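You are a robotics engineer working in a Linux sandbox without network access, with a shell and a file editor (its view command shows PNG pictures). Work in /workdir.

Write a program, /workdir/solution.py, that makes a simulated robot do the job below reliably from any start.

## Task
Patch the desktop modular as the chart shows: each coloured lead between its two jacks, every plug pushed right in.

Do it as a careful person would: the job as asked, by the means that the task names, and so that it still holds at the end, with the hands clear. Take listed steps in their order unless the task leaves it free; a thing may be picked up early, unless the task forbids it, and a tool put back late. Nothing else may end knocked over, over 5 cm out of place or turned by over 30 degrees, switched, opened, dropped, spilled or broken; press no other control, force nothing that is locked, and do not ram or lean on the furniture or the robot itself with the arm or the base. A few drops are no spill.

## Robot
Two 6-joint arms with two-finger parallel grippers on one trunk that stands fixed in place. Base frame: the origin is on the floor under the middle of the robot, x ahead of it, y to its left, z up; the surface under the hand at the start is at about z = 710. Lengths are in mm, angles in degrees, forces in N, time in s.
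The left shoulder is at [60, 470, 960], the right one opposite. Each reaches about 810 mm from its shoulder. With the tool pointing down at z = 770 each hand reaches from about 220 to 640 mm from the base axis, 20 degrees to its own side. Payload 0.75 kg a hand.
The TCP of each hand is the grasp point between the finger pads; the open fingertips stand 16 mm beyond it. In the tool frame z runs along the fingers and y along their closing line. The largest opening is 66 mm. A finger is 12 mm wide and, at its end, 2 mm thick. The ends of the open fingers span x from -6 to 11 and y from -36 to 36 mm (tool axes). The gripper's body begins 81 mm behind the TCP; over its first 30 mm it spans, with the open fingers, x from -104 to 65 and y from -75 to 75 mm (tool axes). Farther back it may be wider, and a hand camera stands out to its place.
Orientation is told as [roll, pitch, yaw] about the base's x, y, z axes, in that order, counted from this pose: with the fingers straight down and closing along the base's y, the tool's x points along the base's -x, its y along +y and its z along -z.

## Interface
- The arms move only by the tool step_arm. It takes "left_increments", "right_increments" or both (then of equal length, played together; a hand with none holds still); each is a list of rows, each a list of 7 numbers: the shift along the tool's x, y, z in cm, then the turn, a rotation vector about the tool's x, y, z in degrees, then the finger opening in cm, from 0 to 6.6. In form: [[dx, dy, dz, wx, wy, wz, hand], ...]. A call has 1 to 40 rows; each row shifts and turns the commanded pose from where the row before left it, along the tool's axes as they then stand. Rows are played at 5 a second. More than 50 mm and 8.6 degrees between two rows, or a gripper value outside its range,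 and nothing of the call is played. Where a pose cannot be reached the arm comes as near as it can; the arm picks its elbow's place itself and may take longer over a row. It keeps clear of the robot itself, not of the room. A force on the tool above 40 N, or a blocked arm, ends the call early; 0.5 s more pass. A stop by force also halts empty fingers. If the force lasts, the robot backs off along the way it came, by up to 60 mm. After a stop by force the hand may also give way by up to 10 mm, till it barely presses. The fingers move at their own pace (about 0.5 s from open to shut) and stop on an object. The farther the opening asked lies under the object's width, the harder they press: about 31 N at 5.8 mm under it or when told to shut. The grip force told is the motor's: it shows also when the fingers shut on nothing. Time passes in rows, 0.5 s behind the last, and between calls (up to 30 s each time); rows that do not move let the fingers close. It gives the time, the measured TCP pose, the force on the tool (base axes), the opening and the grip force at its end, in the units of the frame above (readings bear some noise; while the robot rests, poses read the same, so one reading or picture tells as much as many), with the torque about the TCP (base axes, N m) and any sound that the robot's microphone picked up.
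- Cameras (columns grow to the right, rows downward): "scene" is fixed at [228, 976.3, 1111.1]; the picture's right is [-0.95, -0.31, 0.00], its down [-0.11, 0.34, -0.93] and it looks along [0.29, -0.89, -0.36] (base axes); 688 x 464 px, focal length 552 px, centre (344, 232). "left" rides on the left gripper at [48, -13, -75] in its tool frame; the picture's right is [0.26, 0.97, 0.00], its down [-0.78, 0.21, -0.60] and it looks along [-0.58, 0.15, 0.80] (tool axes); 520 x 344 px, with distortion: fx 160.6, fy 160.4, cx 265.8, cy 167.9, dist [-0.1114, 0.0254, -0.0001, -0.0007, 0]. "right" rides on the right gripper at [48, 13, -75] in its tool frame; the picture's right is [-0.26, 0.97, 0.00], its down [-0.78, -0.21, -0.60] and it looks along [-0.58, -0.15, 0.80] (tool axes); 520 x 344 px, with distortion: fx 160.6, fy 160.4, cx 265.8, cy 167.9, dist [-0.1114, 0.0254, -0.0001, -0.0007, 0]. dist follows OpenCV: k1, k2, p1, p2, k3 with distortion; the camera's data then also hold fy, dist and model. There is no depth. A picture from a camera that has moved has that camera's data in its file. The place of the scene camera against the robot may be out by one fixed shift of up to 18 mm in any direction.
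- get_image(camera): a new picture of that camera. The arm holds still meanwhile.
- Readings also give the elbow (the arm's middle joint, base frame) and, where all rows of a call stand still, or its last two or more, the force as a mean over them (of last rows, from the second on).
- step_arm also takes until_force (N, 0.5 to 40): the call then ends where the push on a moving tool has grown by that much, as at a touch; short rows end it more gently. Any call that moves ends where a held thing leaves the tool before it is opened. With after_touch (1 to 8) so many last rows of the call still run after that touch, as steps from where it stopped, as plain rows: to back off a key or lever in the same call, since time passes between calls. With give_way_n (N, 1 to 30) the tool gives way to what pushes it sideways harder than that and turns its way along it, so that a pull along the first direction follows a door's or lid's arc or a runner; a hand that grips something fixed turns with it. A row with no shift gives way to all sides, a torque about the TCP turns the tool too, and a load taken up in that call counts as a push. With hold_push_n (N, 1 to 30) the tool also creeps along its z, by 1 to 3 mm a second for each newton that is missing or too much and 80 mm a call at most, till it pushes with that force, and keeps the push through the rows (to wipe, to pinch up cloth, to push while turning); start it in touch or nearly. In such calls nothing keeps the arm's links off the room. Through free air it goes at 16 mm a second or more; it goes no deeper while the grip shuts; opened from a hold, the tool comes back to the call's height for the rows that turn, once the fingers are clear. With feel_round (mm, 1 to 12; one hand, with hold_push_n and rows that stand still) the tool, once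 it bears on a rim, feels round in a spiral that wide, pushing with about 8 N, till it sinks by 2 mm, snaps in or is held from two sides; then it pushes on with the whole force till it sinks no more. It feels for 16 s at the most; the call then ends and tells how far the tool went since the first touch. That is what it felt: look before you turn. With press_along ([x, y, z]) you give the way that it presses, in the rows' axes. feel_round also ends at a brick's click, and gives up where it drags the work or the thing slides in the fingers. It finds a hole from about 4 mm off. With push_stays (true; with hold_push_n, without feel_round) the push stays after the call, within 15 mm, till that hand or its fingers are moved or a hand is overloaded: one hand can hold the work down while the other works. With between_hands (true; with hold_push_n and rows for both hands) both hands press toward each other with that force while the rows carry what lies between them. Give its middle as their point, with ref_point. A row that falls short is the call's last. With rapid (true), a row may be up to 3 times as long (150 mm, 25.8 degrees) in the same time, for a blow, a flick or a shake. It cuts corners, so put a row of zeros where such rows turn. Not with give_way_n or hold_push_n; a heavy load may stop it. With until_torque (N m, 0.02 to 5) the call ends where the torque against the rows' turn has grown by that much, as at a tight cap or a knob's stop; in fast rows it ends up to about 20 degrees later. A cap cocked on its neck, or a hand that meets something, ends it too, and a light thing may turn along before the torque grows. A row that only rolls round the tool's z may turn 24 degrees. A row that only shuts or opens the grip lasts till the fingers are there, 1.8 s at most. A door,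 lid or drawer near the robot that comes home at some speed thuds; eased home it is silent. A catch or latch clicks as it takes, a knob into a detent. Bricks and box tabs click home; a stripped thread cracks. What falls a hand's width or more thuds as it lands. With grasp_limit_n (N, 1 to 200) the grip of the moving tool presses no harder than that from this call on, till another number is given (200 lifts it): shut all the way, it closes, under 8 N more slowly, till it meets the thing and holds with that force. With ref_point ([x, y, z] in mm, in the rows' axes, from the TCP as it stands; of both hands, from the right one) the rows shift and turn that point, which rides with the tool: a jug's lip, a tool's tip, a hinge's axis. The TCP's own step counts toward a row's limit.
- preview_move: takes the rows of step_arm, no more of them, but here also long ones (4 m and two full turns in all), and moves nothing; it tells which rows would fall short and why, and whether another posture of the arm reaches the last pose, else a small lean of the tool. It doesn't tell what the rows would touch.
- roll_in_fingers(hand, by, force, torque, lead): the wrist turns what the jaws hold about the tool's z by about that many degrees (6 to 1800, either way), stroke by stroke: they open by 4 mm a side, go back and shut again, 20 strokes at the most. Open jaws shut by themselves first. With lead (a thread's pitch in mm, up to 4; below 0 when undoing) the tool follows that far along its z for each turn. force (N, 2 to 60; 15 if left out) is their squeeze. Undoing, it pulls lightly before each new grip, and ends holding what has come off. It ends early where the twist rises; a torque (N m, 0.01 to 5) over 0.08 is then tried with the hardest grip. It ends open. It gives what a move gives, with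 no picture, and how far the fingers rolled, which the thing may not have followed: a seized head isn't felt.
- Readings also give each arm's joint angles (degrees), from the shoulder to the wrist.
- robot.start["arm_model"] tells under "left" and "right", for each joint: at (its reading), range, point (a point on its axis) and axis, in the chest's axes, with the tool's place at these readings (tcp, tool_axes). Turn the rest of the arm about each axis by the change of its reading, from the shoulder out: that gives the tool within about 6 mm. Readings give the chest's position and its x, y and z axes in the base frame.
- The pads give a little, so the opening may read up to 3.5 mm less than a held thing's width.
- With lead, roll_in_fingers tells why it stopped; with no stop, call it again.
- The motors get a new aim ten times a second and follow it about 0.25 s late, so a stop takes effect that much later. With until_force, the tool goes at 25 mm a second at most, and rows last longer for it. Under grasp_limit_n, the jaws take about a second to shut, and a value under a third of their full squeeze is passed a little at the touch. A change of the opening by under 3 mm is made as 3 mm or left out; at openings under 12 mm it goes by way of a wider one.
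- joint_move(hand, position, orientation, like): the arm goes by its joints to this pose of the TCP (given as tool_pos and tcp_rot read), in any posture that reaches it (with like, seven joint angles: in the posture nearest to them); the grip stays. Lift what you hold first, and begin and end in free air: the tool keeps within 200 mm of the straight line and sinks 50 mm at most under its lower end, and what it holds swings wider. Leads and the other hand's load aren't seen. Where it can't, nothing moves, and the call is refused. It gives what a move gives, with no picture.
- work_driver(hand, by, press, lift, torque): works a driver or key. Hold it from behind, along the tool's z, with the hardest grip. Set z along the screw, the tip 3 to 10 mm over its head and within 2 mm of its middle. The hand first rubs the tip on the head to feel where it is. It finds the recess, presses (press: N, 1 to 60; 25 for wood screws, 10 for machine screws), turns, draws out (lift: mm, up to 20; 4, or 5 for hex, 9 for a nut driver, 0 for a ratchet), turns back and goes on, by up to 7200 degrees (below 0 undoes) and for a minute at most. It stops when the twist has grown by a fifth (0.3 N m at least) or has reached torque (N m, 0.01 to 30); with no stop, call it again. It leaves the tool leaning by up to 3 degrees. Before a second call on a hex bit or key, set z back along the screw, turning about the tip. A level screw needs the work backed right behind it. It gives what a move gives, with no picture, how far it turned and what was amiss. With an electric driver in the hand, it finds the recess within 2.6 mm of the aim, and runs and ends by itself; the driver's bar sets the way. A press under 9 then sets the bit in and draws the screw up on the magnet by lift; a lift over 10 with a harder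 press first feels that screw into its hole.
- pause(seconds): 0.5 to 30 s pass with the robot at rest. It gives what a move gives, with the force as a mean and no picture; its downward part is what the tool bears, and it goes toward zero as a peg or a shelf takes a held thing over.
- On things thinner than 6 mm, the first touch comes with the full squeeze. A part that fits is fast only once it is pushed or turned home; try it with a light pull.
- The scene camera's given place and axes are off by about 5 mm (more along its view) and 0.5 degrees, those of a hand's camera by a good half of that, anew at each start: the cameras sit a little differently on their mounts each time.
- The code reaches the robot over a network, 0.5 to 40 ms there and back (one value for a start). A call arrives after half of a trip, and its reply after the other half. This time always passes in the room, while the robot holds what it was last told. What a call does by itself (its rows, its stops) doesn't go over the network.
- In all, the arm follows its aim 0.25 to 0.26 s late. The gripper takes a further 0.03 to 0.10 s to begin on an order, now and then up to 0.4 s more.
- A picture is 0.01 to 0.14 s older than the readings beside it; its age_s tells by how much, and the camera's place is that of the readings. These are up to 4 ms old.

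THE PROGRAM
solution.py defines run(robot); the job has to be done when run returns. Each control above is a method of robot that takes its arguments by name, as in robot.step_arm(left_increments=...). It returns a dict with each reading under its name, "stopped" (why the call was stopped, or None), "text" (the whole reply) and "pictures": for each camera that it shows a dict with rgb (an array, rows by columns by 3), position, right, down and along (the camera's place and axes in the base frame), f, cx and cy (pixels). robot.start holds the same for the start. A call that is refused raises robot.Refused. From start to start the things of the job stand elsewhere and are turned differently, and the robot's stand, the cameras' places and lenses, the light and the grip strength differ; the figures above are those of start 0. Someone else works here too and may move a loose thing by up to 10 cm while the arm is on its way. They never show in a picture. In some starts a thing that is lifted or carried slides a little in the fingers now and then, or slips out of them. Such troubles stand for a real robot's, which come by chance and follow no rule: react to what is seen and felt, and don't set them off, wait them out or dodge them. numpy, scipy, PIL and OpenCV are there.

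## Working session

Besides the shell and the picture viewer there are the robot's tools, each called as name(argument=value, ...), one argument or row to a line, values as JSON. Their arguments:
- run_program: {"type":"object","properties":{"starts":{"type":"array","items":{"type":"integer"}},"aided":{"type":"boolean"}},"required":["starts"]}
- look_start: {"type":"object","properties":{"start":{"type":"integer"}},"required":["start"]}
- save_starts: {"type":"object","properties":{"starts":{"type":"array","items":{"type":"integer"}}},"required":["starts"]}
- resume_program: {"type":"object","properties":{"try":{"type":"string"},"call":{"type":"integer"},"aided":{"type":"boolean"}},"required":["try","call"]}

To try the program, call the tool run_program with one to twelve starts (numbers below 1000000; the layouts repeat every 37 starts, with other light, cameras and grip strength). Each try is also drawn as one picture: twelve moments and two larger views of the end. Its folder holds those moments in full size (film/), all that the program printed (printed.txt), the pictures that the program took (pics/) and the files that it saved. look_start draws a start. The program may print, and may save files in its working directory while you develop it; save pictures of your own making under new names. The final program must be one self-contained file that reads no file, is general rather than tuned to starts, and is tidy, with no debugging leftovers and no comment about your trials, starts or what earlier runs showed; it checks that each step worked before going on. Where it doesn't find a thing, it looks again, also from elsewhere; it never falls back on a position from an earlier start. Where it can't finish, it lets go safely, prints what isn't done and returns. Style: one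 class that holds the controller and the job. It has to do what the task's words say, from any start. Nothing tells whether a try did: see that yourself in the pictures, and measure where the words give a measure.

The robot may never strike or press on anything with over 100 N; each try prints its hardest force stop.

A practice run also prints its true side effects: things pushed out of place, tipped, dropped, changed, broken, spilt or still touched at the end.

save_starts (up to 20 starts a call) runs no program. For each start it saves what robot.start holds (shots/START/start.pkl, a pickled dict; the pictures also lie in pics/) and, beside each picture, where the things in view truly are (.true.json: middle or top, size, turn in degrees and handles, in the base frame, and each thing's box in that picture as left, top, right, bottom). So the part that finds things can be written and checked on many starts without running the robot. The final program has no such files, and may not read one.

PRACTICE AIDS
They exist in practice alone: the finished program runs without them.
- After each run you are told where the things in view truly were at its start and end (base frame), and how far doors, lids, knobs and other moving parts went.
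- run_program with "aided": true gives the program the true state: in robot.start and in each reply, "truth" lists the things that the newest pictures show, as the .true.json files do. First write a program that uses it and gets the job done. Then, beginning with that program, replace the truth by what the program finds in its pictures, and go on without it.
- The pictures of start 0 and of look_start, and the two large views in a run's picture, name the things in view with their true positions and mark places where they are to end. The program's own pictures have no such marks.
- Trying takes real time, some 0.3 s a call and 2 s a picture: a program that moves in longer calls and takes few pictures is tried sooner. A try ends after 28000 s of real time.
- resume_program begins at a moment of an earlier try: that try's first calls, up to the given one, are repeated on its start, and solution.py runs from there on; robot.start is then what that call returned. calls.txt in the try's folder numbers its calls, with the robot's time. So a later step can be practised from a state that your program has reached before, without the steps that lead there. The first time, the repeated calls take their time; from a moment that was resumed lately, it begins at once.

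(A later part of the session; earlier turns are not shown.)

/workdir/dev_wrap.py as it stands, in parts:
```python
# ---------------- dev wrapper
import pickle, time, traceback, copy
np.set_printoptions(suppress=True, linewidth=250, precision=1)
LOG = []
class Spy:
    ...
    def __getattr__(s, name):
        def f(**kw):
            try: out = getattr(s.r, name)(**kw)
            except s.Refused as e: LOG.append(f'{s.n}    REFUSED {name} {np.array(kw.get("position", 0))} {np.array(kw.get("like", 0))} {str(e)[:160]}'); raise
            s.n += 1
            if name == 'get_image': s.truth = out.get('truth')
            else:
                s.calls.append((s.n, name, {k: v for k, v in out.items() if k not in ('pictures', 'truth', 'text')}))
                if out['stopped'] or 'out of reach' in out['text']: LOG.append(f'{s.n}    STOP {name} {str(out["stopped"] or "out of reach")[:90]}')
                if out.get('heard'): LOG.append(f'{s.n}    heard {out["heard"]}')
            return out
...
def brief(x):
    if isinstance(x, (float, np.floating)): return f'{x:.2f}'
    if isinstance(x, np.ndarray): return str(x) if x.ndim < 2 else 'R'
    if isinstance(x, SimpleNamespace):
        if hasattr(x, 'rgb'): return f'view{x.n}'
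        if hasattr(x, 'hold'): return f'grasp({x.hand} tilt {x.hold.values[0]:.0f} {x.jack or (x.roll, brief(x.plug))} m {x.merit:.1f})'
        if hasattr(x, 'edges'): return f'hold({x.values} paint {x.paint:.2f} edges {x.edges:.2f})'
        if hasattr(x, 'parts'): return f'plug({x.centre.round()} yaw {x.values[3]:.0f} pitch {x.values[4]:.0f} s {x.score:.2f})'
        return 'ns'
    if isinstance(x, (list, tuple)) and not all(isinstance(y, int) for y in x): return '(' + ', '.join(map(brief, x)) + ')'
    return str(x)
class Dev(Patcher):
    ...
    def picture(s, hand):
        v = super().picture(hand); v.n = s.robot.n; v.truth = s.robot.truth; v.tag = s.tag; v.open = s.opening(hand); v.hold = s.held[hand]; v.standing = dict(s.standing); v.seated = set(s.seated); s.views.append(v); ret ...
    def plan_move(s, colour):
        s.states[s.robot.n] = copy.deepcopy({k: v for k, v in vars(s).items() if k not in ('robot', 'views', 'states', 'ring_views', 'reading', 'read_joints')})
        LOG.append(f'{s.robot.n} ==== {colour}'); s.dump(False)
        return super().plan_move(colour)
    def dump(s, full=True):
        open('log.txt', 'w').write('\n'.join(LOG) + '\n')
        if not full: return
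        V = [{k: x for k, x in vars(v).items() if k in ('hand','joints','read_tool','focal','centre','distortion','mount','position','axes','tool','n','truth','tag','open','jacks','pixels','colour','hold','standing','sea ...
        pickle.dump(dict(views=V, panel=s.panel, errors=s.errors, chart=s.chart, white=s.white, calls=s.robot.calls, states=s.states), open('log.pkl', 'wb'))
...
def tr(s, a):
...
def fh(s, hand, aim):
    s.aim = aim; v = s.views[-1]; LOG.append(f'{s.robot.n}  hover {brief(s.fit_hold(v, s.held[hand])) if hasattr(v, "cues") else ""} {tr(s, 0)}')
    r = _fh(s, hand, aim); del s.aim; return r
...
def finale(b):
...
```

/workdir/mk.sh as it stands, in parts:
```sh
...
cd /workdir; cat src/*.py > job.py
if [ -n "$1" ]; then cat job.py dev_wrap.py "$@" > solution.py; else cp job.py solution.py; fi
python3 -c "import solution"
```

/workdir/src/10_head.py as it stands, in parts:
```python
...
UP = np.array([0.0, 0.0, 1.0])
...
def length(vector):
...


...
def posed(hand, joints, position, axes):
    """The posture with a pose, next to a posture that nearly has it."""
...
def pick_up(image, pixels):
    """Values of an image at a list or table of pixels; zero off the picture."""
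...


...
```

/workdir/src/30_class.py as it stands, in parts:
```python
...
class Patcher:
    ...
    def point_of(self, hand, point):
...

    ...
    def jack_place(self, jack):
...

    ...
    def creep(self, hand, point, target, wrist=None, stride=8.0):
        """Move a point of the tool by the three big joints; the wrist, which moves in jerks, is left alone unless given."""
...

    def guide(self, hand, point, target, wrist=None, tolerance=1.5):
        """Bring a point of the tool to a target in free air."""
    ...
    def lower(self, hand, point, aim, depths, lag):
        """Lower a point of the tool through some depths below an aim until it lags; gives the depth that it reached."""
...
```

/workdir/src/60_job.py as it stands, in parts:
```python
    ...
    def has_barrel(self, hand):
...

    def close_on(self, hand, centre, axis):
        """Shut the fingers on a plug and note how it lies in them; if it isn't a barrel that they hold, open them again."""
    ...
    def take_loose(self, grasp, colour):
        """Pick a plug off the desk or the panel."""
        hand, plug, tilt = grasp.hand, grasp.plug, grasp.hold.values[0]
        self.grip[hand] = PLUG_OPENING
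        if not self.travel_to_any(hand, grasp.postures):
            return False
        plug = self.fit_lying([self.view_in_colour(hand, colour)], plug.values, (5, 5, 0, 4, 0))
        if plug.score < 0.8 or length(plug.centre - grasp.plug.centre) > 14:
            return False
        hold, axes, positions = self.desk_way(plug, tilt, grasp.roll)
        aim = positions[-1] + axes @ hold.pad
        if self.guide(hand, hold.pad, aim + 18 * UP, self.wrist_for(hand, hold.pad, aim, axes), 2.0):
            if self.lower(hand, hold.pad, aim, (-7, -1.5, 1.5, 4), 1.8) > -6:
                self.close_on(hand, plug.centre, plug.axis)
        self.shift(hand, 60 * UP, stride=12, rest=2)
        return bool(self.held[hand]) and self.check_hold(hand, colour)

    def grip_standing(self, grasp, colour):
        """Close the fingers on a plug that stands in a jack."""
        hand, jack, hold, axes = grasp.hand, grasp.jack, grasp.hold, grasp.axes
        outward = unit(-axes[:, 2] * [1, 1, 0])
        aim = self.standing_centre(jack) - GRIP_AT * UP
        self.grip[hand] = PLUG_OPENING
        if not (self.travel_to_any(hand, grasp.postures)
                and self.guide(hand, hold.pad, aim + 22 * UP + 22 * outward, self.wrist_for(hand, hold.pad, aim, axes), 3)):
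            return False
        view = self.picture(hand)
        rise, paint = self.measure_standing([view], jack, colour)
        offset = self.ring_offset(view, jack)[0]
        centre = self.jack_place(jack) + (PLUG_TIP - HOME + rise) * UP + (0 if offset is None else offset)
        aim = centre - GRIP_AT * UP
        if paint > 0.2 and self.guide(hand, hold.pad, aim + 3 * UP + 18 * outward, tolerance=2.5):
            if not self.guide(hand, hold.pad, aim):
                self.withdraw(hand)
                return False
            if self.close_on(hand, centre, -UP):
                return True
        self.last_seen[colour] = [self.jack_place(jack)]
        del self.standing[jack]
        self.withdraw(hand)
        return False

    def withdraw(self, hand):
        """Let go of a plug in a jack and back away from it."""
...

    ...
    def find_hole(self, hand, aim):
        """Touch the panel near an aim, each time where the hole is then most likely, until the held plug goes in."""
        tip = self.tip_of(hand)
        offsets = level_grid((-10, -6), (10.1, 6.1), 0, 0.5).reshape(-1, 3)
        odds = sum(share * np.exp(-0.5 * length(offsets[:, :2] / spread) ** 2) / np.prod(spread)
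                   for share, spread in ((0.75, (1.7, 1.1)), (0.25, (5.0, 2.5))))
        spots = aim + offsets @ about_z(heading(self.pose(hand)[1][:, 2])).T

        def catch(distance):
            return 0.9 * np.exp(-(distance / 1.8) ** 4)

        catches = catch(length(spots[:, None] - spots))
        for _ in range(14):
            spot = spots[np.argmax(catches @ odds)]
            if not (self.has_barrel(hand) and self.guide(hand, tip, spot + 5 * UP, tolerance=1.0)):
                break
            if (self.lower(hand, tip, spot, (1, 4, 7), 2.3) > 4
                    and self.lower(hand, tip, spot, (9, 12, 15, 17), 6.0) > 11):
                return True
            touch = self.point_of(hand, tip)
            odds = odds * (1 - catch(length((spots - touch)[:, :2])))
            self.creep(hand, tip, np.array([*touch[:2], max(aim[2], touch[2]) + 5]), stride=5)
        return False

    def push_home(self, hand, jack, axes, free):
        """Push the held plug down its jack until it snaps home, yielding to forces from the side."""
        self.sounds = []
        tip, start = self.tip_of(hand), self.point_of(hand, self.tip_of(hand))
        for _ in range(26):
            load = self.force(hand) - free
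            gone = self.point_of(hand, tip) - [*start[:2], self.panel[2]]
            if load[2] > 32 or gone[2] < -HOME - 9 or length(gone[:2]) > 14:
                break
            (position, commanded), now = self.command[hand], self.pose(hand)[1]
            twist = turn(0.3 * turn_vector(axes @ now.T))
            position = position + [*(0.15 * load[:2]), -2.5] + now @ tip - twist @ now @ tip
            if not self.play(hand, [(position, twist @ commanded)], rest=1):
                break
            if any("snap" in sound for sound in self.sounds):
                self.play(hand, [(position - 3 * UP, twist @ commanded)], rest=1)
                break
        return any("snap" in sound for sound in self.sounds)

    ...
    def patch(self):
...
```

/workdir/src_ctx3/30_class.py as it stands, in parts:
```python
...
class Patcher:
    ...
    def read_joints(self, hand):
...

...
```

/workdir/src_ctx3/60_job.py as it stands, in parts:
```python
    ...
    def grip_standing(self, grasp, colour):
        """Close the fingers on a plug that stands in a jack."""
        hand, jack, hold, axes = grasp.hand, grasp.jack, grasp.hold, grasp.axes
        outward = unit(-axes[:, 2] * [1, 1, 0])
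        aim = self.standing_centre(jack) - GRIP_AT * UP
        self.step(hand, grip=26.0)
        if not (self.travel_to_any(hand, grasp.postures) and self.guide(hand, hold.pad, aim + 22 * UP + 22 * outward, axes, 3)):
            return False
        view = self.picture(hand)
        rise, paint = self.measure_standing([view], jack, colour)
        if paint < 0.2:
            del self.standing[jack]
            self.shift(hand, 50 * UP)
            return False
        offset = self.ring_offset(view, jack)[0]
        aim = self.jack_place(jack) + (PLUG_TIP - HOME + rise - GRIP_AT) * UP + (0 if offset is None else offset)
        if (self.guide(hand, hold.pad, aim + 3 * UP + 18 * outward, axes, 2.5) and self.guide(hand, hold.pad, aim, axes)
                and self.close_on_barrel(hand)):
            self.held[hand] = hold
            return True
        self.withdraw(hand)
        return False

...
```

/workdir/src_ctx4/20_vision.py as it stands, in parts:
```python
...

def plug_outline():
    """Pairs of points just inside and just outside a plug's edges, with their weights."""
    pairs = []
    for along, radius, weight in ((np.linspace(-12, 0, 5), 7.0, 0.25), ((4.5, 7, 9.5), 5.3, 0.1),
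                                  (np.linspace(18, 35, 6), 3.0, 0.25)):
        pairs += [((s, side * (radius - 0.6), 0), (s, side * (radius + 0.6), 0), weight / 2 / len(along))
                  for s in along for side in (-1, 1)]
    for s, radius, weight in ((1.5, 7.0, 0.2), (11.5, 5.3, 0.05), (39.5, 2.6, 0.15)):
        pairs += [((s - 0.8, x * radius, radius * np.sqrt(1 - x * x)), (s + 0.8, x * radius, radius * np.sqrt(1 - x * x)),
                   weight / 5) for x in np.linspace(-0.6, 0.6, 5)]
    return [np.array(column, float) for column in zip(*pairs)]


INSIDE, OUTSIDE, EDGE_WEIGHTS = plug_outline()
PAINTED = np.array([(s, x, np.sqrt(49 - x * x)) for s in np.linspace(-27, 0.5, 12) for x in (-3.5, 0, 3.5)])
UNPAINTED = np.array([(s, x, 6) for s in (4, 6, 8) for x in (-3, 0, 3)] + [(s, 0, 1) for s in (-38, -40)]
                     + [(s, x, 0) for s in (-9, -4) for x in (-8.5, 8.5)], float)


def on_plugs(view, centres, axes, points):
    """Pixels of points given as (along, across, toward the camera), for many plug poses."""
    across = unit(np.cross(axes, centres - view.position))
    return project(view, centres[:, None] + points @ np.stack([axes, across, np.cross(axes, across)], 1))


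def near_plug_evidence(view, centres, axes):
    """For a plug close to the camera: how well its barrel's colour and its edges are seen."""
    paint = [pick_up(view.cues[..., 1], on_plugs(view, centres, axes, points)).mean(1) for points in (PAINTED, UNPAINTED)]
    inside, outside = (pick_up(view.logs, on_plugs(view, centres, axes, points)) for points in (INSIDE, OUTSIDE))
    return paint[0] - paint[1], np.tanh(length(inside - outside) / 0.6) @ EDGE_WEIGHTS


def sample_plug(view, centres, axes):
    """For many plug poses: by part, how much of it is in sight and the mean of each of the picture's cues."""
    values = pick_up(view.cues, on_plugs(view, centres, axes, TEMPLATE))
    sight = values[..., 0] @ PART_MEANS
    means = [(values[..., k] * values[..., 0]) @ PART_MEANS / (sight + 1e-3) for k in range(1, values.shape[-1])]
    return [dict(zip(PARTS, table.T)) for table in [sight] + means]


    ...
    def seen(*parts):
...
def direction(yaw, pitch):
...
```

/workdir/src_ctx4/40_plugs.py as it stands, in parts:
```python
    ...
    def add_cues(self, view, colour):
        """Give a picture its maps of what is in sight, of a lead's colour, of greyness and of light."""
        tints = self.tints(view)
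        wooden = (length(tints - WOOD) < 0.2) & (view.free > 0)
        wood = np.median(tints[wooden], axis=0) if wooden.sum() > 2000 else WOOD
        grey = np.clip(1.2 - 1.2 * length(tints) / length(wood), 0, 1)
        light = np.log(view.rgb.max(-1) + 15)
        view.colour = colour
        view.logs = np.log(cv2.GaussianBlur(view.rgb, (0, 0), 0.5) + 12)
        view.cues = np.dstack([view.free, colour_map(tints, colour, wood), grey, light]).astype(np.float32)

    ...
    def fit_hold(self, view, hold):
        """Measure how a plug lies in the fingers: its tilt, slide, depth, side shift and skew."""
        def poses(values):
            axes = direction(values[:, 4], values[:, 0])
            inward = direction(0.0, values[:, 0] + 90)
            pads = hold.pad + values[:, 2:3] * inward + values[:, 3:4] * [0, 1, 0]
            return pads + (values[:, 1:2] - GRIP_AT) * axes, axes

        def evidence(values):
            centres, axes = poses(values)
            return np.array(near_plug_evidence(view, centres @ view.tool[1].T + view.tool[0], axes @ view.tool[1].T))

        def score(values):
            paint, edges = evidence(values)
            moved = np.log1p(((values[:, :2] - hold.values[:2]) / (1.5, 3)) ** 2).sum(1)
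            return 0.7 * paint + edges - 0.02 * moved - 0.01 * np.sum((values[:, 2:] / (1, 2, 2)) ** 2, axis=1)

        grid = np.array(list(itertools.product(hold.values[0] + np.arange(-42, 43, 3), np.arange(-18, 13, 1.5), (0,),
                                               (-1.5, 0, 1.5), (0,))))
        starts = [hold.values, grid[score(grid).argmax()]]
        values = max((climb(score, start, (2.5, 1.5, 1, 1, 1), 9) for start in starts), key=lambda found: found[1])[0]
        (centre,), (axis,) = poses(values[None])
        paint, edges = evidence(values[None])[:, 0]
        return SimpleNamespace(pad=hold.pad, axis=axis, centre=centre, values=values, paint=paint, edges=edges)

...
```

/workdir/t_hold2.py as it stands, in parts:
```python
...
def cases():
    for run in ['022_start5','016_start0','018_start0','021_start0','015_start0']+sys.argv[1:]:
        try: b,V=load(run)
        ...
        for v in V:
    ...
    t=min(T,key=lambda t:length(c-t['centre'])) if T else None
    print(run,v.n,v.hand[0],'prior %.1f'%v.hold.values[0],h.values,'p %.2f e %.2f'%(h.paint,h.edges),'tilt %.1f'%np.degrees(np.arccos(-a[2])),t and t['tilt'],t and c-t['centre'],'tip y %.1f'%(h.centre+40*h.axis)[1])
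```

```bash
cd /workdir && python3 - <<'E'
def sub(f,a,b):
    s=open(f).read(); assert a in s,(f,a[:50]); open(f,'w').write(s.replace(a,b))
f='src/20_vision.py'; s=open(f).read()
a=s.index("def plug_outline():"); b=s.index("def on_plugs(")
s=s[:a]+'''def plug_outline():
    """Pairs of points just inside and just outside a plug's edges, with the weights of their paint and their metal."""
    pairs = []
    for along, radius, weights in ((np.linspace(-9, 0, 5), 7.0, (0.2, 0)), ((4.5, 7, 9.5), 5.3, (0, 0.1)),
                                   (np.linspace(18, 36, 7), 2.9, (0, 0.2))):
        pairs += [((s, side * (radius - 0.9), 0), (s, side * (radius + 0.9), 0), np.array(weights) / 2 / len(along))
                  for s in along for side in (-1, 1)]
    for x in np.linspace(-0.6, 0.6, 5):
        rim = 7 * x, 7 * np.sqrt(1 - x * x)
        pairs += [((0.9, *rim), (2.7, *rim), (0.25 / 5, 0)), ((38.6 - x * x, 2.2 * x, 2.4), (41.0 - x * x, 2.2 * x, 2.4), (0, 0.25 / 5))]
    return [np.array(column, float) for column in zip(*pairs)]


INSIDE, OUTSIDE, EDGE_WEIGHTS = plug_outline()
PAINTED = np.array([(s, x, np.sqrt(49 - x * x)) for s in np.linspace(-27, 0.5, 12) for x in (-3.5, 0, 3.5)])
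UNPAINTED = np.array([(s, x, 6) for s in (4, 6, 8) for x in (-3, 0, 3)] + [(s, 0, 1) for s in (-38, -40)]
                     + [(s, x, 0) for s in (-9, -4) for x in (-8.5, 8.5)], float)
METAL = np.array([(s, x, 2.5) for s in np.linspace(6, 38, 17) for x in (-1, 1)])
BEYOND = np.array([(s, x, 2.5) for s in np.linspace(41.5, 50, 5) for x in (-1, 1)])


'''+s[b:]
a=s.index("def near_plug_evidence("); b=s.index("def sample_plug(")
s=s[:a]+'''def near_plug_evidence(view, centres, axes):
    """For a plug close to the camera and above wood: how well its paint, its metal and its outline are seen."""
    painted, unpainted, metal, beyond, inside, outside = (
        pick_up(view.cues, on_plugs(view, centres, axes, points))[..., 1:3]
        for points in (PAINTED, UNPAINTED, METAL, BEYOND, INSIDE, OUTSIDE))
    return (painted[..., 0].mean(1) - unpainted[..., 0].mean(1), metal[..., 1].mean(1) - 0.5 * beyond[..., 1].mean(1),
            np.sum((inside - outside) * EDGE_WEIGHTS, axis=(1, 2)))


'''+s[b:]
open(f,'w').write(s)
f='src/40_plugs.py'
sub(f,'''        view.logs = np.log(cv2.GaussianBlur(view.rgb, (0, 0), 0.5) + 12)
''','')
sub(f,'''            paint, edges = evidence(values)
            moved = np.log1p(((values[:, :2] - hold.values[:2]) / (1.5, 3)) ** 2).sum(1)
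            return 0.7 * paint + edges - 0.02 * moved - 0.01 * np.sum((values[:, 2:] / (1, 2, 2)) ** 2, axis=1)
''','''            paint, metal, edges = evidence(values)
            moved = np.log1p(((values[:, :2] - hold.values[:2]) / (2, 3)) ** 2).sum(1)
            return 0.5 * paint + 0.5 * metal + edges - 0.008 * moved - 0.006 * np.sum((values[:, 2:] / (1, 2, 2)) ** 2, axis=1)
''')
sub(f,'''        paint, edges = evidence(values[None])[:, 0]
        return SimpleNamespace(pad=hold.pad, axis=axis, centre=centre, values=values, paint=paint, edges=edges)''','''        paint, metal, edges = evidence(values[None])[:, 0]
        return SimpleNamespace(pad=hold.pad, axis=axis, centre=centre, values=values, paint=paint, metal=metal, edges=edges)''')
E
sed -i "s/'p %.2f e %.2f'%(h.paint,h.edges)/'p %.2f m %.2f e %.2f'%(h.paint,h.metal,h.edges)/; s/,'016_start0','018_start0','021_start0','015_start0'//" t_hold2.py; ./mk.sh && python3 t_hold2.py && python3 t_lev.py 022_start5 0 12
```

```text
022_start5 71 l prior 45.3 [46.81  0.87 -0.88  0.72  1.42] p 0.92 m 0.80 e 0.44 tilt 88.2 90 [ 0.52 -2.47  0.7 ] tip y 1.7
022_start5 164 l prior 33.1 [39.17 -0.37  0.18  1.1   0.42] p 0.91 m 0.76 e 0.41 tilt 83.7 81 [ 3.73 -1.56 -4.1 ] tip y 1.4
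022_start5 264 l prior 40.9 [40.46  1.86  0.08  0.86 -0.5 ] p 0.91 m 0.95 e 0.56 tilt 90.4 90 [ 1.31 -2.52  0.85] tip y 0.5
022_start5 359 l prior 45.1 [44.4   1.28 -0.72  0.44 -0.83] p 0.95 m 0.91 e 0.54 tilt 90.7 90 [ 1.54 -2.11  1.77] tip y -0.2
022_start5 476 l prior 40.1 [39.3  -4.26 -0.38  0.99 -2.22] p 0.92 m 0.95 e 0.56 tilt 90.1 90 [ 0.85 -3.15  1.  ] tip y -0.6
022_start5 505 l prior 25.2 [24.34  3.85 -0.54  0.76 -0.78] p 0.93 m 0.96 e 0.70 tilt 90.6 91 [ 2.43 -2.09 -0.01] tip y -0.0
022_start5 600 l prior 45.0 [44.59 -2.34 -0.25  1.   -0.9 ] p 0.93 m 0.88 e 0.58 tilt 90.2 89 [ 1.53 -2.23  1.32] tip y 0.4
022_start5 697 l prior 39.8 [38.84  0.07  0.07  0.76 -0.34] p 0.95 m 0.86 e 0.54 tilt 74.1 76 [ 1.26 -3.32  2.85] tip y 0.5
022_start5 796 l prior 15.3 [12.26  1.35  0.84  0.66  0.47] p 0.93 m 1.00 e 0.71 tilt 93.0 91 [ 2.95 -1.78  0.33] tip y 1.2
022_start5 1072 l prior 33.2 [32.24  0.8   0.21  1.45 -0.24] p 0.84 m 0.91 e 0.55 tilt 90.2 89 [ 2.06 -2.8   0.15] tip y 1.2
022_start5 1108 l prior 44.7 [46.61  2.55  0.05  1.03 -0.93] p 0.62 m 0.87 e 0.43 tilt 87.4 89 [ 4.84 -2.14 -0.88] tip y 0.3
022_start5 1210 l prior 24.9 [28.46 -0.2   0.09  1.7  -0.25] p 0.77 m 0.91 e 0.50 tilt 85.8 83 [ 2.29 -3.42 -1.57] tip y 1.5
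022_start5 1253 l prior 24.6 [28.47 -1.67 -0.4   0.52 -0.43] p 0.93 m 0.83 e 0.59 tilt 86.0 81 [ 3.78 -2.78 -2.9 ] tip y 0.1
022_start5 1357 l prior 45.1 [ 86.78 -13.89   0.56  -0.9   -0.01] p 0.56 m 0.49 e 0.12 tilt 28.4 4 [ 2.81 -4.05 -5.07] tip y -0.9
022_start5 1497 l prior 46.5 [49.73  1.14  0.48  0.76  0.42] p 0.96 m 0.80 e 0.54 tilt 88.1 91 [ 3.86 -2.62 -1.59] tip y 1.0
022_start5 2239 r prior 33.6 [37.88  0.53  0.98 -0.1  -0.95] p 0.80 m 0.79 e 0.58 tilt 85.2 None None tip y -0.9
022_start5 2323 r prior 44.7 [47.49  1.87  0.88 -0.04  1.3 ] p 0.77 m 0.91 e 0.52 tilt 86.0 None None tip y 0.9
```

View /workdir/v.png

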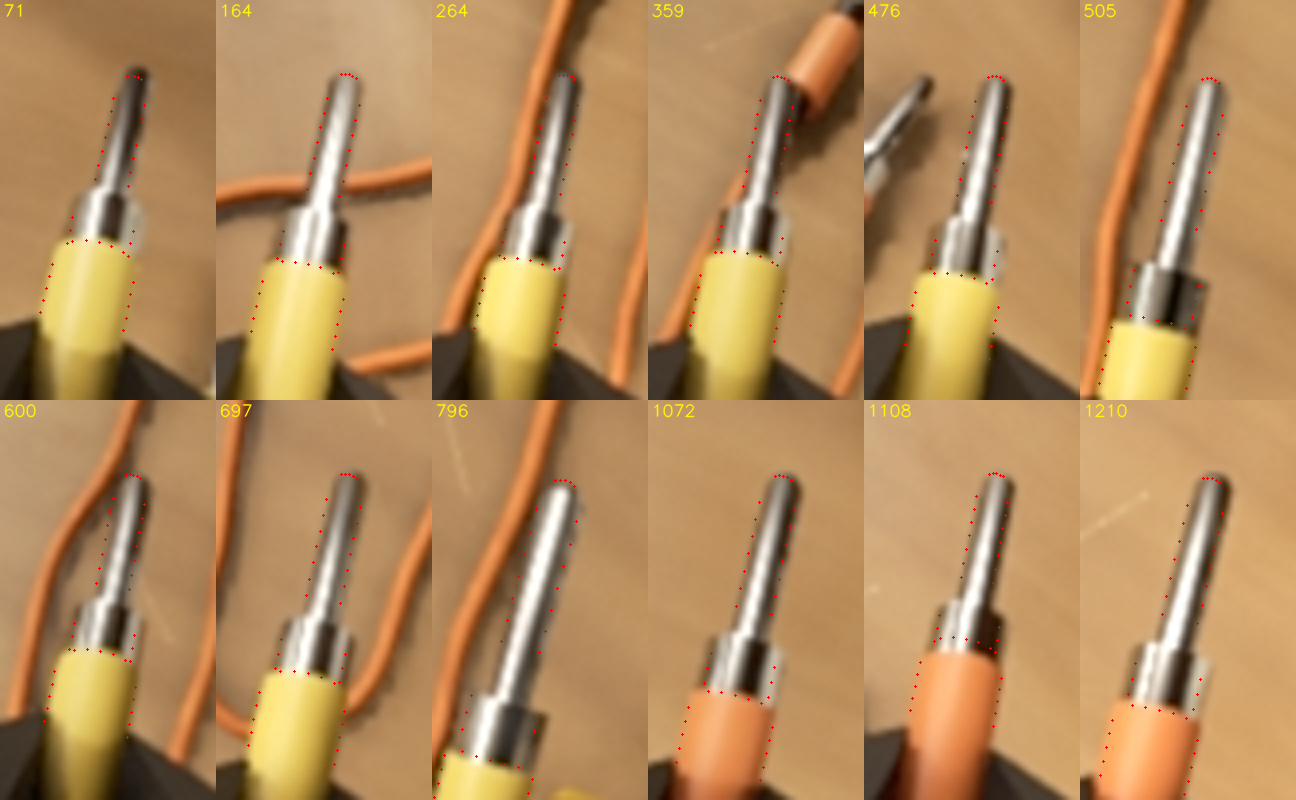

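```bash
cd /workdir && python3 - <<'E'
def sub(f,a,b):
    s=open(f).read(); assert a in s,(f,a[:50]); open(f,'w').write(s.replace(a,b))
f='src/20_vision.py'
sub(f,'''    painted, unpainted, metal, beyond, inside, outside = (
        pick_up(view.cues, on_plugs(view, centres, axes, points))[..., 1:3]
        for points in (PAINTED, UNPAINTED, METAL, BEYOND, INSIDE, OUTSIDE))
    return (painted[..., 0].mean(1) - unpainted[..., 0].mean(1), metal[..., 1].mean(1) - 0.5 * beyond[..., 1].mean(1),
            np.sum((inside - outside) * EDGE_WEIGHTS, axis=(1, 2)))
''','''    painted, unpainted, metal, beyond = (pick_up(view.cues, on_plugs(view, centres, axes, points)).mean(1)
                                         for points in (PAINTED, UNPAINTED, METAL, BEYOND))
    inside, outside = (pick_up(view.contrasts, on_plugs(view, centres, axes, points)) for points in (INSIDE, OUTSIDE))
    return (painted[:, 1] - unpainted[:, 1], metal[:, 2] - 0.5 * beyond[:, 2],
            np.sum(np.tanh(1.5 * (inside - outside)) * EDGE_WEIGHTS, axis=(1, 2)))
''')
f='src/40_plugs.py'
sub(f,'''        def poses(values):
            axes = direction(values[:, 4], values[:, 0])''','''        red, green, blue = np.moveaxis(view.rgb * np.exp(-np.insert(self.white[view.hand], 1, 0)), -1, 0)
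        warmth = (red - blue) / max(np.median(red - blue), 15)
        view.contrasts = np.dstack([view.cues[..., 1], -warmth]).astype(np.float32)

        def poses(values):
            axes = direction(values[:, 4], values[:, 0])''')
E
./mk.sh && python3 t_hold2.py && python3 t_lev.py 022_start5 0 12
```

```text
022_start5 71 l prior 45.3 [45.23  1.16 -0.7   0.73  0.82] p 0.92 m 0.79 e 0.75 tilt 89.7 90 [ 0.78 -2.34  1.07] tip y 1.3
022_start5 164 l prior 33.1 [38.26 -0.39  0.35  1.06  0.29] p 0.91 m 0.76 e 0.67 tilt 84.6 81 [ 3.66 -1.54 -3.97] tip y 1.3
022_start5 264 l prior 40.9 [39.72  1.88 -0.15  0.49 -0.15] p 0.92 m 0.95 e 0.78 tilt 91.1 90 [ 1.28 -2.24  1.35] tip y 0.4
022_start5 359 l prior 45.1 [44.57  1.38 -0.4   0.38 -0.65] p 0.94 m 0.91 e 0.78 tilt 90.6 90 [ 1.64 -2.06  1.4 ] tip y -0.1
022_start5 476 l prior 40.1 [39.41 -4.27 -0.65  0.91 -1.79] p 0.92 m 0.95 e 0.82 tilt 90.1 90 [ 0.83 -3.12  1.24] tip y -0.4
022_start5 505 l prior 25.2 [23.8   3.77 -0.26  0.75 -1.01] p 0.94 m 0.97 e 0.86 tilt 91.2 91 [ 2.33 -2.   -0.08] tip y -0.3
022_start5 600 l prior 45.0 [43.82 -2.16 -0.28  0.86 -0.13] p 0.94 m 0.86 e 0.80 tilt 90.9 89 [ 1.72 -2.23  1.57] tip y 0.8
022_start5 697 l prior 39.8 [38.35  0.1  -0.11  0.78 -0.42] p 0.95 m 0.86 e 0.84 tilt 74.6 76 [ 1.39 -3.33  3.17] tip y 0.4
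022_start5 796 l prior 15.3 [11.32  1.44  0.39  0.52  0.44] p 0.94 m 1.00 e 0.83 tilt 93.9 91 [ 2.93 -1.6   1.11] tip y 1.0
022_start5 1072 l prior 33.2 [31.9   0.78 -0.17  1.19  0.1 ] p 0.84 m 0.91 e 0.80 tilt 90.6 89 [ 2.01 -2.64  0.65] tip y 1.3
022_start5 1108 l prior 44.7 [46.23  2.42 -0.09  0.77  0.03] p 0.64 m 0.88 e 0.69 tilt 87.8 89 [ 4.72 -2.17 -0.59] tip y 0.8
022_start5 1210 l prior 24.9 [26.46 -0.3   0.09  1.56  0.01] p 0.78 m 0.89 e 0.69 tilt 87.9 83 [ 2.2  -3.38 -0.91] tip y 1.6
022_start5 1253 l prior 24.6 [28.44 -1.62 -0.18  0.64 -0.68] p 0.94 m 0.83 e 0.74 tilt 86.0 81 [ 3.87 -2.74 -3.1 ] tip y 0.0
022_start5 1357 l prior 45.1 [45.84 -1.69  0.23  0.41 -1.13] p 0.47 m 0.50 e 0.25 tilt 68.8 4 [ -1.11 -17.68  -6.96] tip y -0.4
022_start5 1497 l prior 46.5 [47.37  0.51  0.25  0.68 -0.03] p 0.97 m 0.78 e 0.89 tilt 90.5 91 [ 3.35 -2.23 -0.54] tip y 0.7
022_start5 2239 r prior 33.6 [35.    0.65  1.3  -0.35 -0.28] p 0.84 m 0.75 e 0.89 tilt 88.1 None None tip y -0.6
022_start5 2323 r prior 44.7 [45.82  1.87  0.9  -0.44  1.96] p 0.79 m 0.88 e 0.84 tilt 87.6 None None tip y 1.0
```

View /workdir/v.png

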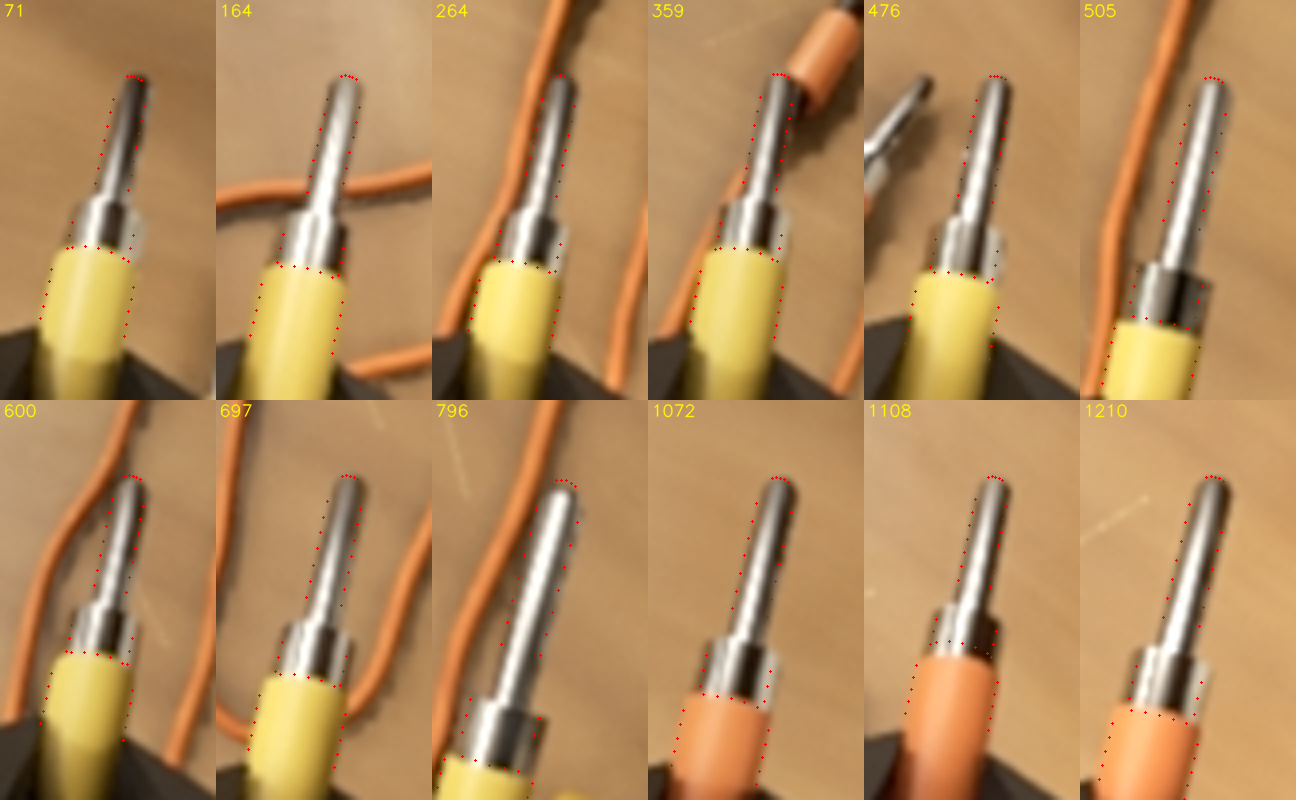

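```bash
cd /workdir && python3 - <<'E'
def sub(f,a,b):
    s=open(f).read(); assert a in s,(f,a[:50]); open(f,'w').write(s.replace(a,b))
sub('src/20_vision.py','((4.5, 7, 9.5), 5.3, (0, 0.1))','((4.5, 7, 9.5), 5.7, (0, 0.1))')
sub('src/40_plugs.py','(values[:, 2:] / (1, 2, 2))','(values[:, 2:] / (1.5, 2, 1.5))')
f='src/60_job.py'; s=open(f).read()
a=s.index("        catches = catch("); b=s.index("    def push_home(")
s=s[:a]+'''        catches = catch(length(spots[:, None] - spots))
        levels = [aim[2]]
        for _ in range(14):
            spot = np.array([*spots[np.argmax(catches @ odds), :2], np.median(levels)])
            if not (self.has_barrel(hand) and self.guide(hand, tip, spot + 4.5 * UP, tolerance=1.2)):
                break
            if self.lower(hand, tip, spot, (5, 9), 3) > 5 and self.lower(hand, tip, spot, (14, 18, 21, 24), 5) > 11:
                return True
            touch = self.point_of(hand, tip)
            levels.append(np.clip(touch[2], aim[2] - 4, aim[2] + 10))
            odds = odds * (1 - catch(length((spots - touch)[:, :2])))
            self.creep(hand, tip, np.array([*touch[:2], max(spot[2], touch[2]) + 8]), stride=5)
        return False

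'''+s[b:]
open(f,'w').write(s)
sub(f,'''            if self.lower(hand, hold.pad, aim, (-7, -1.5, 1.5, 4), 1.8) > -6:''','''            if (self.guide(hand, hold.pad, aim + 8 * UP, tolerance=2.0)
                    and self.lower(hand, hold.pad, aim, (-1, 2, 4), 2.2) > -6):''')
sub(f,'''        if paint > 0.2 and self.guide(hand, hold.pad, aim + 3 * UP + 18 * outward, tolerance=2.5):
            if not self.guide(hand, hold.pad, aim):
                self.withdraw(hand)
                return False
            if self.close_on(hand, centre, -UP):
                return True
        self.last_seen[colour] = [self.jack_place(jack)]
        del self.standing[jack]
        self.withdraw(hand)
        return False
''','''        if paint < 0.2:
            self.last_seen[colour] = [self.jack_place(jack)]
            del self.standing[jack]
        elif (self.guide(hand, hold.pad, aim + 3 * UP + 18 * outward, tolerance=2.5) and self.guide(hand, hold.pad, aim)
              and self.close_on(hand, centre, -UP)):
            return True
        self.withdraw(hand)
        return False
''')
f='dev_wrap.py'
sub(f,'''LOG.append(f'{s.n}    STOP {name} {str(out["stopped"] or "out of reach")[:90]}')''','''LOG.append(f'{s.n}    STOP {name} {str(out["stopped"] or out["text"][max(0, out["text"].index("out of reach") - 80):].split("time_s")[0])[:330]!r}')''')
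sub(f,'''s.views.append(v); return v''','''s.views.append(v)
        for old in s.views[-9:-8]:
            keep = any(old is r for r in s.ring_views)
            for k in ('cues', 'contrasts') + (() if keep else ('rgb', 'free')): vars(old).pop(k, None)
        return v
    def play(s, hand, poses, rest=0):
        r = super().play(hand, poses, rest)
        if s.robot.calls: s.robot.calls[-1] += ((hand, posed(hand, s.read_joints[hand], *s.command[hand]) - s.read_joints[hand], s.lags[hand].copy(), s.tag),)
        return r''')
sub(f,"if hasattr(x, 'rgb'): return f'view{x.n}'","if hasattr(x, 'focal'): return f'view{x.n}'")
sub(f,"paint {x.paint:.2f} edges {x.edges:.2f})","p {x.paint:.2f} m {x.metal:.2f} e {x.edges:.2f})")
sub(f,'''        LOG.append(f'{s.robot.n} ==== {colour}'); s.dump(False)
''','''        LOG.append(f'{s.robot.n} ==== {colour}  t {time.time() - T0:.0f} cpu {time.process_time():.0f} rss {resource.getrusage(0).ru_maxrss // 1000}'); s.dump(False)
        if time.time() - T0 > LIMIT or len(s.states) > MOVES: raise TimeoutError('dev cap')
''')
sub(f,'import pickle, time, traceback, copy','import pickle, time, traceback, copy, resource\nT0 = time.time(); LIMIT = 2700; MOVES = 45')
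sub(f,'''f'{s.robot.n}  hover {brief(s.fit_hold(v, s.held[hand])) if hasattr(v, "cues") else ""} {tr(s, 0)}')''','''f'{s.robot.n}  hover {tr(s, 0)}')''')
sub(f,"'states', 'ring_views', 'reading', 'read_joints')","'states', 'ring_views', 'reading', 'read_joints', 'aim')")
E
cat > dev_all.py <<'E'
def run(robot):
    global T0
    b = Dev(robot); T0 = time.time()
    try: b.patch()
    except TimeoutError: print('dev cap')
    except Exception: LOG.append(traceback.format_exc()); print(traceback.format_exc()[-300:])
    print('seated', len(b.seated), 'moves', len(b.states), 'setbacks', sum(b.setbacks.values()), 'real', round(time.time() - T0)); b.dump()
    if FINALE: finale(b); b.dump()
E
echo "LIMIT = 840; FINALE = False" > dev_cfg.py; ./mk.sh dev_cfg.py dev_all.py
```

```text
(no output)
```

run_program(
  starts=[3,5,17,18,27,1],
  aided=true,
)

```text
start 3: the program ran to its end; ended at 618 s after 395 calls; force stops 3, the hardest at 40 N; side effects: none; picture: runs/024_start3/film.png
truly, at the start (base frame, mm): blue patch lead middle [436.0, 470.0, 713.0]; blue patch plug middle [583.0, 484.0, 717.0], turned -92.0 degrees; blue patch plug middle [582.0, 444.0, 717.0], turned -92.0 degrees; orange patch lead middle [456.0, 325.0, 713.0]; orange patch plug middle [601.0, 357.0, 717.0], turned -85.0 degrees; orange patch plug middle [604.0, 317.0, 717.0], turned -85.0 degrees; yellow patch lead middle [407.0, 260.0, 713.0]; yellow patch plug middle [555.0, 271.0, 717.0], turned -94.0 degrees; yellow patch plug middle [552.0, 231.0, 717.0], turned -94.0 degrees; purple patch lead middle [415.0, -241.0, 713.0]; purple patch plug middle [564.0, -238.0, 717.0], turned -97.0 degrees; purple patch plug middle [559.0, -278.0, 717.0], turned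 -97.0 degrees; green patch lead middle [412.0, -330.0, 713.0]; green patch plug middle [560.0, -317.0, 717.0], turned -93.0 degrees; green patch plug middle [558.0, -356.0, 717.0], turned -93.0 degrees; red patch lead middle [404.0, -423.0, 713.0]
truly, at the end (base frame, mm): blue patch lead middle [436.0, 470.0, 713.0]; blue patch plug middle [583.0, 484.0, 717.0], turned -92.0 degrees; blue patch plug middle [582.0, 444.0, 717.0], turned -92.0 degrees; orange patch lead middle [460.0, 43.0, 791.0]; orange patch plug middle [417.0, -38.0, 754.0], turned 102.0 degrees; orange patch plug middle [412.0, 22.0, 772.0], turned -157.0 degrees; yellow patch lead middle [401.0, 191.0, 742.0]; yellow patch plug middle [444.0, 150.0, 766.0], turned 62.0 degrees; purple patch lead middle [437.0, -191.0, 759.0]; purple patch plug middle [468.0, -158.0, 773.0], turned 94.0 degrees; green patch lead middle [412.0, -330.0, 713.0]; green patch plug middle [560.0, -317.0, 717.0], turned -93.0 degrees; green patch plug middle [558.0, -356.0, 717.0], turned -93.0 degrees; red patch lead middle [404.0, -423.0, 713.0]; red patch plug middle [551.0, -445.0, 717.0], turned -106.0 degrees; red patch plug middle [540.0, -483.0, 717.0], turned -106.0 degrees
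dev cap
seated 1 moves 14 setbacks 5 real 911

start 5: the program ran to its end; ended at 571 s after 401 calls; force stops 0; side effects: none; picture: runs/024_start5/film.png
truly, at the start (base frame, mm): blue patch lead middle [402.0, 458.0, 713.0]; blue patch plug middle [547.0, 428.0, 717.0], turned -110.0 degrees; blue patch plug middle [534.0, 390.0, 717.0], turned -110.0 degrees; orange patch lead middle [501.0, 283.0, 713.0]; orange patch plug middle [646.0, 314.0, 717.0], turned -86.0 degrees; orange patch plug middle [649.0, 274.0, 717.0], turned -86.0 degrees; yellow patch lead middle [501.0, 213.0, 713.0]; yellow patch plug middle [648.0, 231.0, 717.0], turned -91.0 degrees; yellow patch plug middle [648.0, 191.0, 717.0], turned -91.0 degrees; purple patch lead middle [466.0, -289.0, 713.0]; purple patch plug middle [615.0, -288.0, 717.0], turned -101.0 degrees; purple patch plug middle [607.0, -327.0, 717.0], turned -101.0 degrees; green patch lead middle [587.0, -366.0, 713.0]; green patch plug middle [732.0, -328.0, 717.0], turned -87.0 degrees; green patch plug middle [734.0, -368.0, 717.0], turned -87.0 degrees; red patch lead middle [561.0, -506.0, 713.0]
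truly, at the end (base frame, mm): blue patch lead middle [402.0, 458.0, 713.0]; blue patch plug middle [547.0, 428.0, 717.0], turned -110.0 degrees; blue patch plug middle [534.0, 390.0, 717.0], turned -110.0 degrees; orange patch lead middle [502.0, 286.0, 713.0]; orange patch plug middle [644.0, 335.0, 717.0], turned -82.0 degrees; orange patch plug middle [651.0, 273.0, 717.0], turned -83.0 degrees; yellow patch lead middle [512.0, 86.0, 787.0]; yellow patch plug middle [476.0, 104.0, 754.0], turned 70.0 degrees; yellow patch plug middle [520.0, 43.0, 754.0], turned 65.0 degrees; purple patch lead middle [483.0, -201.0, 789.0]; purple patch plug middle [442.0, -146.0, 754.0], turned 72.0 degrees; purple patch plug middle [486.0, -206.0, 754.0], turned 95.0 degrees; green patch lead middle [579.0, -367.0, 715.0]; green patch plug middle [714.0, -328.0, 717.0], turned -75.0 degrees; green patch plug middle [733.0, -362.0, 717.0], turned -94.0 degrees; red patch lead middle [561.0, -506.0, 713.0]
dev cap
seated 4 moves 8 setbacks 8 real 925

start 17: the program ran to its end; ended at 505 s after 363 calls; force stops 1, the hardest at 44 N; side effects: none; picture: runs/024_start17/film.png
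truly, at the start (base frame, mm): blue patch lead middle [309.0, 403.0, 713.0]; blue patch plug middle [462.0, 404.0, 717.0], turned -91.0 degrees; blue patch plug middle [445.0, 365.0, 717.0], turned -95.0 degrees; orange patch lead middle [388.0, 311.0, 713.0]; orange patch plug middle [534.0, 313.0, 717.0], turned -96.0 degrees; orange patch plug middle [535.0, 274.0, 717.0], turned -98.0 degrees; yellow patch lead middle [417.0, 221.0, 713.0]; yellow patch plug middle [565.0, 226.0, 717.0], turned -96.0 degrees; yellow patch plug middle [561.0, 186.0, 717.0], turned -96.0 degrees; purple patch lead middle [425.0, -277.0, 713.0]; purple patch plug middle [574.0, -274.0, 717.0], turned -97.0 degrees; purple patch plug middle [569.0, -314.0, 717.0], turned -97.0 degrees; green patch lead middle [381.0, -405.0, 713.0]; green patch plug middle [523.0, -364.0, 717.0], turned -82.0 degrees; green patch plug middle [529.0, -403.0, 717.0], turned -82.0 degrees; red patch lead middle [553.0, -409.0, 713.0]
truly, at the end (base frame, mm): blue patch lead middle [309.0, 403.0, 713.0]; blue patch plug middle [462.0, 404.0, 717.0], turned -92.0 degrees; blue patch plug middle [445.0, 365.0, 717.0], turned -95.0 degrees; orange patch lead middle [388.0, 312.0, 713.0]; orange patch plug middle [534.0, 313.0, 717.0], turned -96.0 degrees; orange patch plug middle [534.0, 274.0, 717.0], turned -98.0 degrees; yellow patch lead middle [419.0, 36.0, 779.0]; yellow patch plug middle [492.0, 50.0, 754.0], turned 76.0 degrees; yellow patch plug middle [450.0, 112.0, 754.0], turned -115.0 degrees; purple patch lead middle [451.0, -230.0, 755.0]; purple patch plug middle [606.0, -258.0, 717.0], turned -97.0 degrees; purple patch plug middle [493.0, -198.0, 754.0], turned 96.0 degrees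; green patch lead middle [381.0, -405.0, 713.0]; green patch plug middle [523.0, -364.0, 717.0], turned -82.0 degrees; green patch plug middle [529.0, -403.0, 717.0], turned -82.0 degrees; red patch lead middle [553.0, -409.0, 713.0]
dev cap
seated 3 moves 8 setbacks 4 real 871

start 18: the program ran to its end; ended at 564 s after 392 calls; force stops 12, the hardest at 40 N; side effects: none; picture: runs/024_start18/film.png
truly, at the start (base frame, mm): blue patch lead middle [344.0, 399.0, 713.0]; blue patch plug middle [489.0, 431.0, 717.0], turned -85.0 degrees; blue patch plug middle [493.0, 391.0, 717.0], turned -85.0 degrees; orange patch lead middle [409.0, 337.0, 713.0]; orange patch plug middle [562.0, 347.0, 717.0], turned -88.0 degrees; orange patch plug middle [548.0, 302.0, 717.0], turned -98.0 degrees; yellow patch lead middle [434.0, 252.0, 713.0]; yellow patch plug middle [580.0, 275.0, 717.0], turned -91.0 degrees; yellow patch plug middle [582.0, 235.0, 717.0], turned -90.0 degrees; purple patch lead middle [506.0, -230.0, 713.0]; purple patch plug middle [656.0, -237.0, 717.0], turned -106.0 degrees; purple patch plug middle [645.0, -276.0, 717.0], turned -106.0 degrees; green patch lead middle [397.0, -351.0, 713.0]; green patch plug middle [541.0, -314.0, 717.0], turned -84.0 degrees; green patch plug middle [545.0, -354.0, 717.0], turned -84.0 degrees; red patch lead middle [478.0, -416.0, 713.0]
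truly, at the end (base frame, mm): blue patch lead middle [344.0, 399.0, 713.0]; blue patch plug middle [489.0, 431.0, 717.0], turned -85.0 degrees; blue patch plug middle [493.0, 391.0, 717.0], turned -85.0 degrees; orange patch lead middle [433.0, 282.0, 715.0]; orange patch plug middle [569.0, 335.0, 717.0], turned 118.0 degrees; orange patch plug middle [578.0, 273.0, 719.0], turned 82.0 degrees; yellow patch lead middle [333.0, 97.0, 774.0]; yellow patch plug middle [376.0, 164.0, 754.0], turned 95.0 degrees; yellow patch plug middle [315.0, 172.0, 751.0], turned 112.0 degrees; purple patch lead middle [506.0, -230.0, 713.0]; purple patch plug middle [656.0, -237.0, 717.0], turned -106.0 degrees; purple patch plug middle [645.0, -276.0, 717.0], turned -106.0 degrees; green patch lead middle [397.0, -351.0, 713.0]; green patch plug middle [545.0, -354.0, 717.0], turned -84.0 degrees; red patch lead middle [478.0, -416.0, 713.0]; red patch plug middle [626.0, -424.0, 717.0], turned -101.0 degrees
dev cap
seated 1 moves 8 setbacks 13 real 981

start 27: the program ran to its end; ended at 630 s after 422 calls; force stops 4, the hardest at 41 N; side effects: none; picture: runs/024_start27/film.png
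truly, at the start (base frame, mm): blue patch lead middle [355.0, 486.0, 713.0]; blue patch plug middle [496.0, 442.0, 717.0], turned -115.0 degrees; blue patch plug middle [479.0, 405.0, 717.0], turned -115.0 degrees; orange patch lead middle [513.0, 323.0, 713.0]; orange patch plug middle [639.0, 368.0, 717.0], turned -58.0 degrees; orange patch plug middle [660.0, 334.0, 717.0], turned -58.0 degrees; yellow patch lead middle [423.0, 277.0, 713.0]; yellow patch plug middle [571.0, 279.0, 717.0], turned -97.0 degrees; yellow patch plug middle [566.0, 239.0, 717.0], turned -97.0 degrees; purple patch lead middle [511.0, -266.0, 713.0]; purple patch plug middle [650.0, -214.0, 717.0], turned -77.0 degrees; purple patch plug middle [659.0, -253.0, 717.0], turned -77.0 degrees; green patch lead middle [436.0, -335.0, 713.0]; green patch plug middle [580.0, -303.0, 717.0], turned -85.0 degrees; green patch plug middle [584.0, -342.0, 717.0], turned -86.0 degrees; red patch lead middle [419.0, -482.0, 713.0]
truly, at the end (base frame, mm): blue patch lead middle [355.0, 486.0, 713.0]; blue patch plug middle [496.0, 442.0, 717.0], turned -115.0 degrees; blue patch plug middle [479.0, 405.0, 717.0], turned -115.0 degrees; orange patch lead middle [515.0, 322.0, 713.0]; orange patch plug middle [639.0, 368.0, 717.0], turned -58.0 degrees; orange patch plug middle [662.0, 335.0, 717.0], turned -57.0 degrees; yellow patch lead middle [414.0, 211.0, 729.0]; yellow patch plug middle [475.0, 242.0, 728.0], turned 16.0 degrees; yellow patch plug middle [563.0, 231.0, 717.0], turned -81.0 degrees; purple patch lead middle [422.0, -132.0, 780.0]; purple patch plug middle [400.0, -86.0, 773.0], turned -60.0 degrees; purple patch plug middle [439.0, -151.0, 758.0], turned 79.0 degrees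; green patch lead middle [436.0, -335.0, 713.0]; green patch plug middle [580.0, -303.0, 717.0], turned -85.0 degrees; green patch plug middle [584.0, -342.0, 717.0], turned -86.0 degrees; red patch lead middle [419.0, -482.0, 713.0]
dev cap
seated 0 moves 15 setbacks 11 real 866

start 1: the program ran to its end; ended at 620 s after 455 calls; force stops 6, the hardest at 42 N; side effects: none; picture: runs/024_start1/film.png
truly, at the start (base frame, mm): blue patch lead middle [417.0, 490.0, 713.0]; blue patch plug middle [565.0, 481.0, 717.0], turned -101.0 degrees; blue patch plug middle [558.0, 442.0, 717.0], turned -101.0 degrees; orange patch lead middle [509.0, 309.0, 714.0]; orange patch plug middle [656.0, 364.0, 717.0], turned -73.0 degrees; orange patch plug middle [646.0, 323.0, 717.0], turned -69.0 degrees; yellow patch lead middle [478.0, 252.0, 715.0]; yellow patch plug middle [618.0, 273.0, 717.0], turned -95.0 degrees; yellow patch plug middle [631.0, 235.0, 717.0], turned -91.0 degrees; purple patch lead middle [458.0, -234.0, 713.0]; purple patch plug middle [606.0, -234.0, 717.0], turned -98.0 degrees; purple patch plug middle [601.0, -274.0, 717.0], turned -98.0 degrees; green patch lead middle [468.0, -346.0, 713.0]; green patch plug middle [614.0, -319.0, 717.0], turned -88.0 degrees; green patch plug middle [615.0, -359.0, 717.0], turned -88.0 degrees; red patch lead middle [512.0, -498.0, 713.0]
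truly, at the end (base frame, mm): blue patch lead middle [417.0, 490.0, 713.0]; blue patch plug middle [565.0, 481.0, 717.0], turned -101.0 degrees; blue patch plug middle [558.0, 442.0, 717.0], turned -101.0 degrees; orange patch lead middle [455.0, 320.0, 719.0]; orange patch plug middle [592.0, 370.0, 716.0], turned -62.0 degrees; orange patch plug middle [598.0, 348.0, 717.0], turned -85.0 degrees; yellow patch lead middle [460.0, 342.0, 752.0]; yellow patch plug middle [497.0, 341.0, 721.0], turned 113.0 degrees; yellow patch plug middle [564.0, 231.0, 717.0], turned -125.0 degrees; purple patch lead middle [497.0, -68.0, 804.0]; purple patch plug middle [417.0, -85.0, 754.0], turned -157.0 degrees; purple patch plug middle [460.0, -147.0, 767.0], turned 74.0 degrees; green patch lead middle [467.0, -344.0, 713.0]; green patch plug middle [611.0, -335.0, 717.0], turned -98.0 degrees; green patch plug middle [615.0, -360.0, 717.0], turned -85.0 degrees; red patch lead middle [512.0, -498.0, 713.0]
dev cap
seated 1 moves 12 setbacks 10 real 961
```

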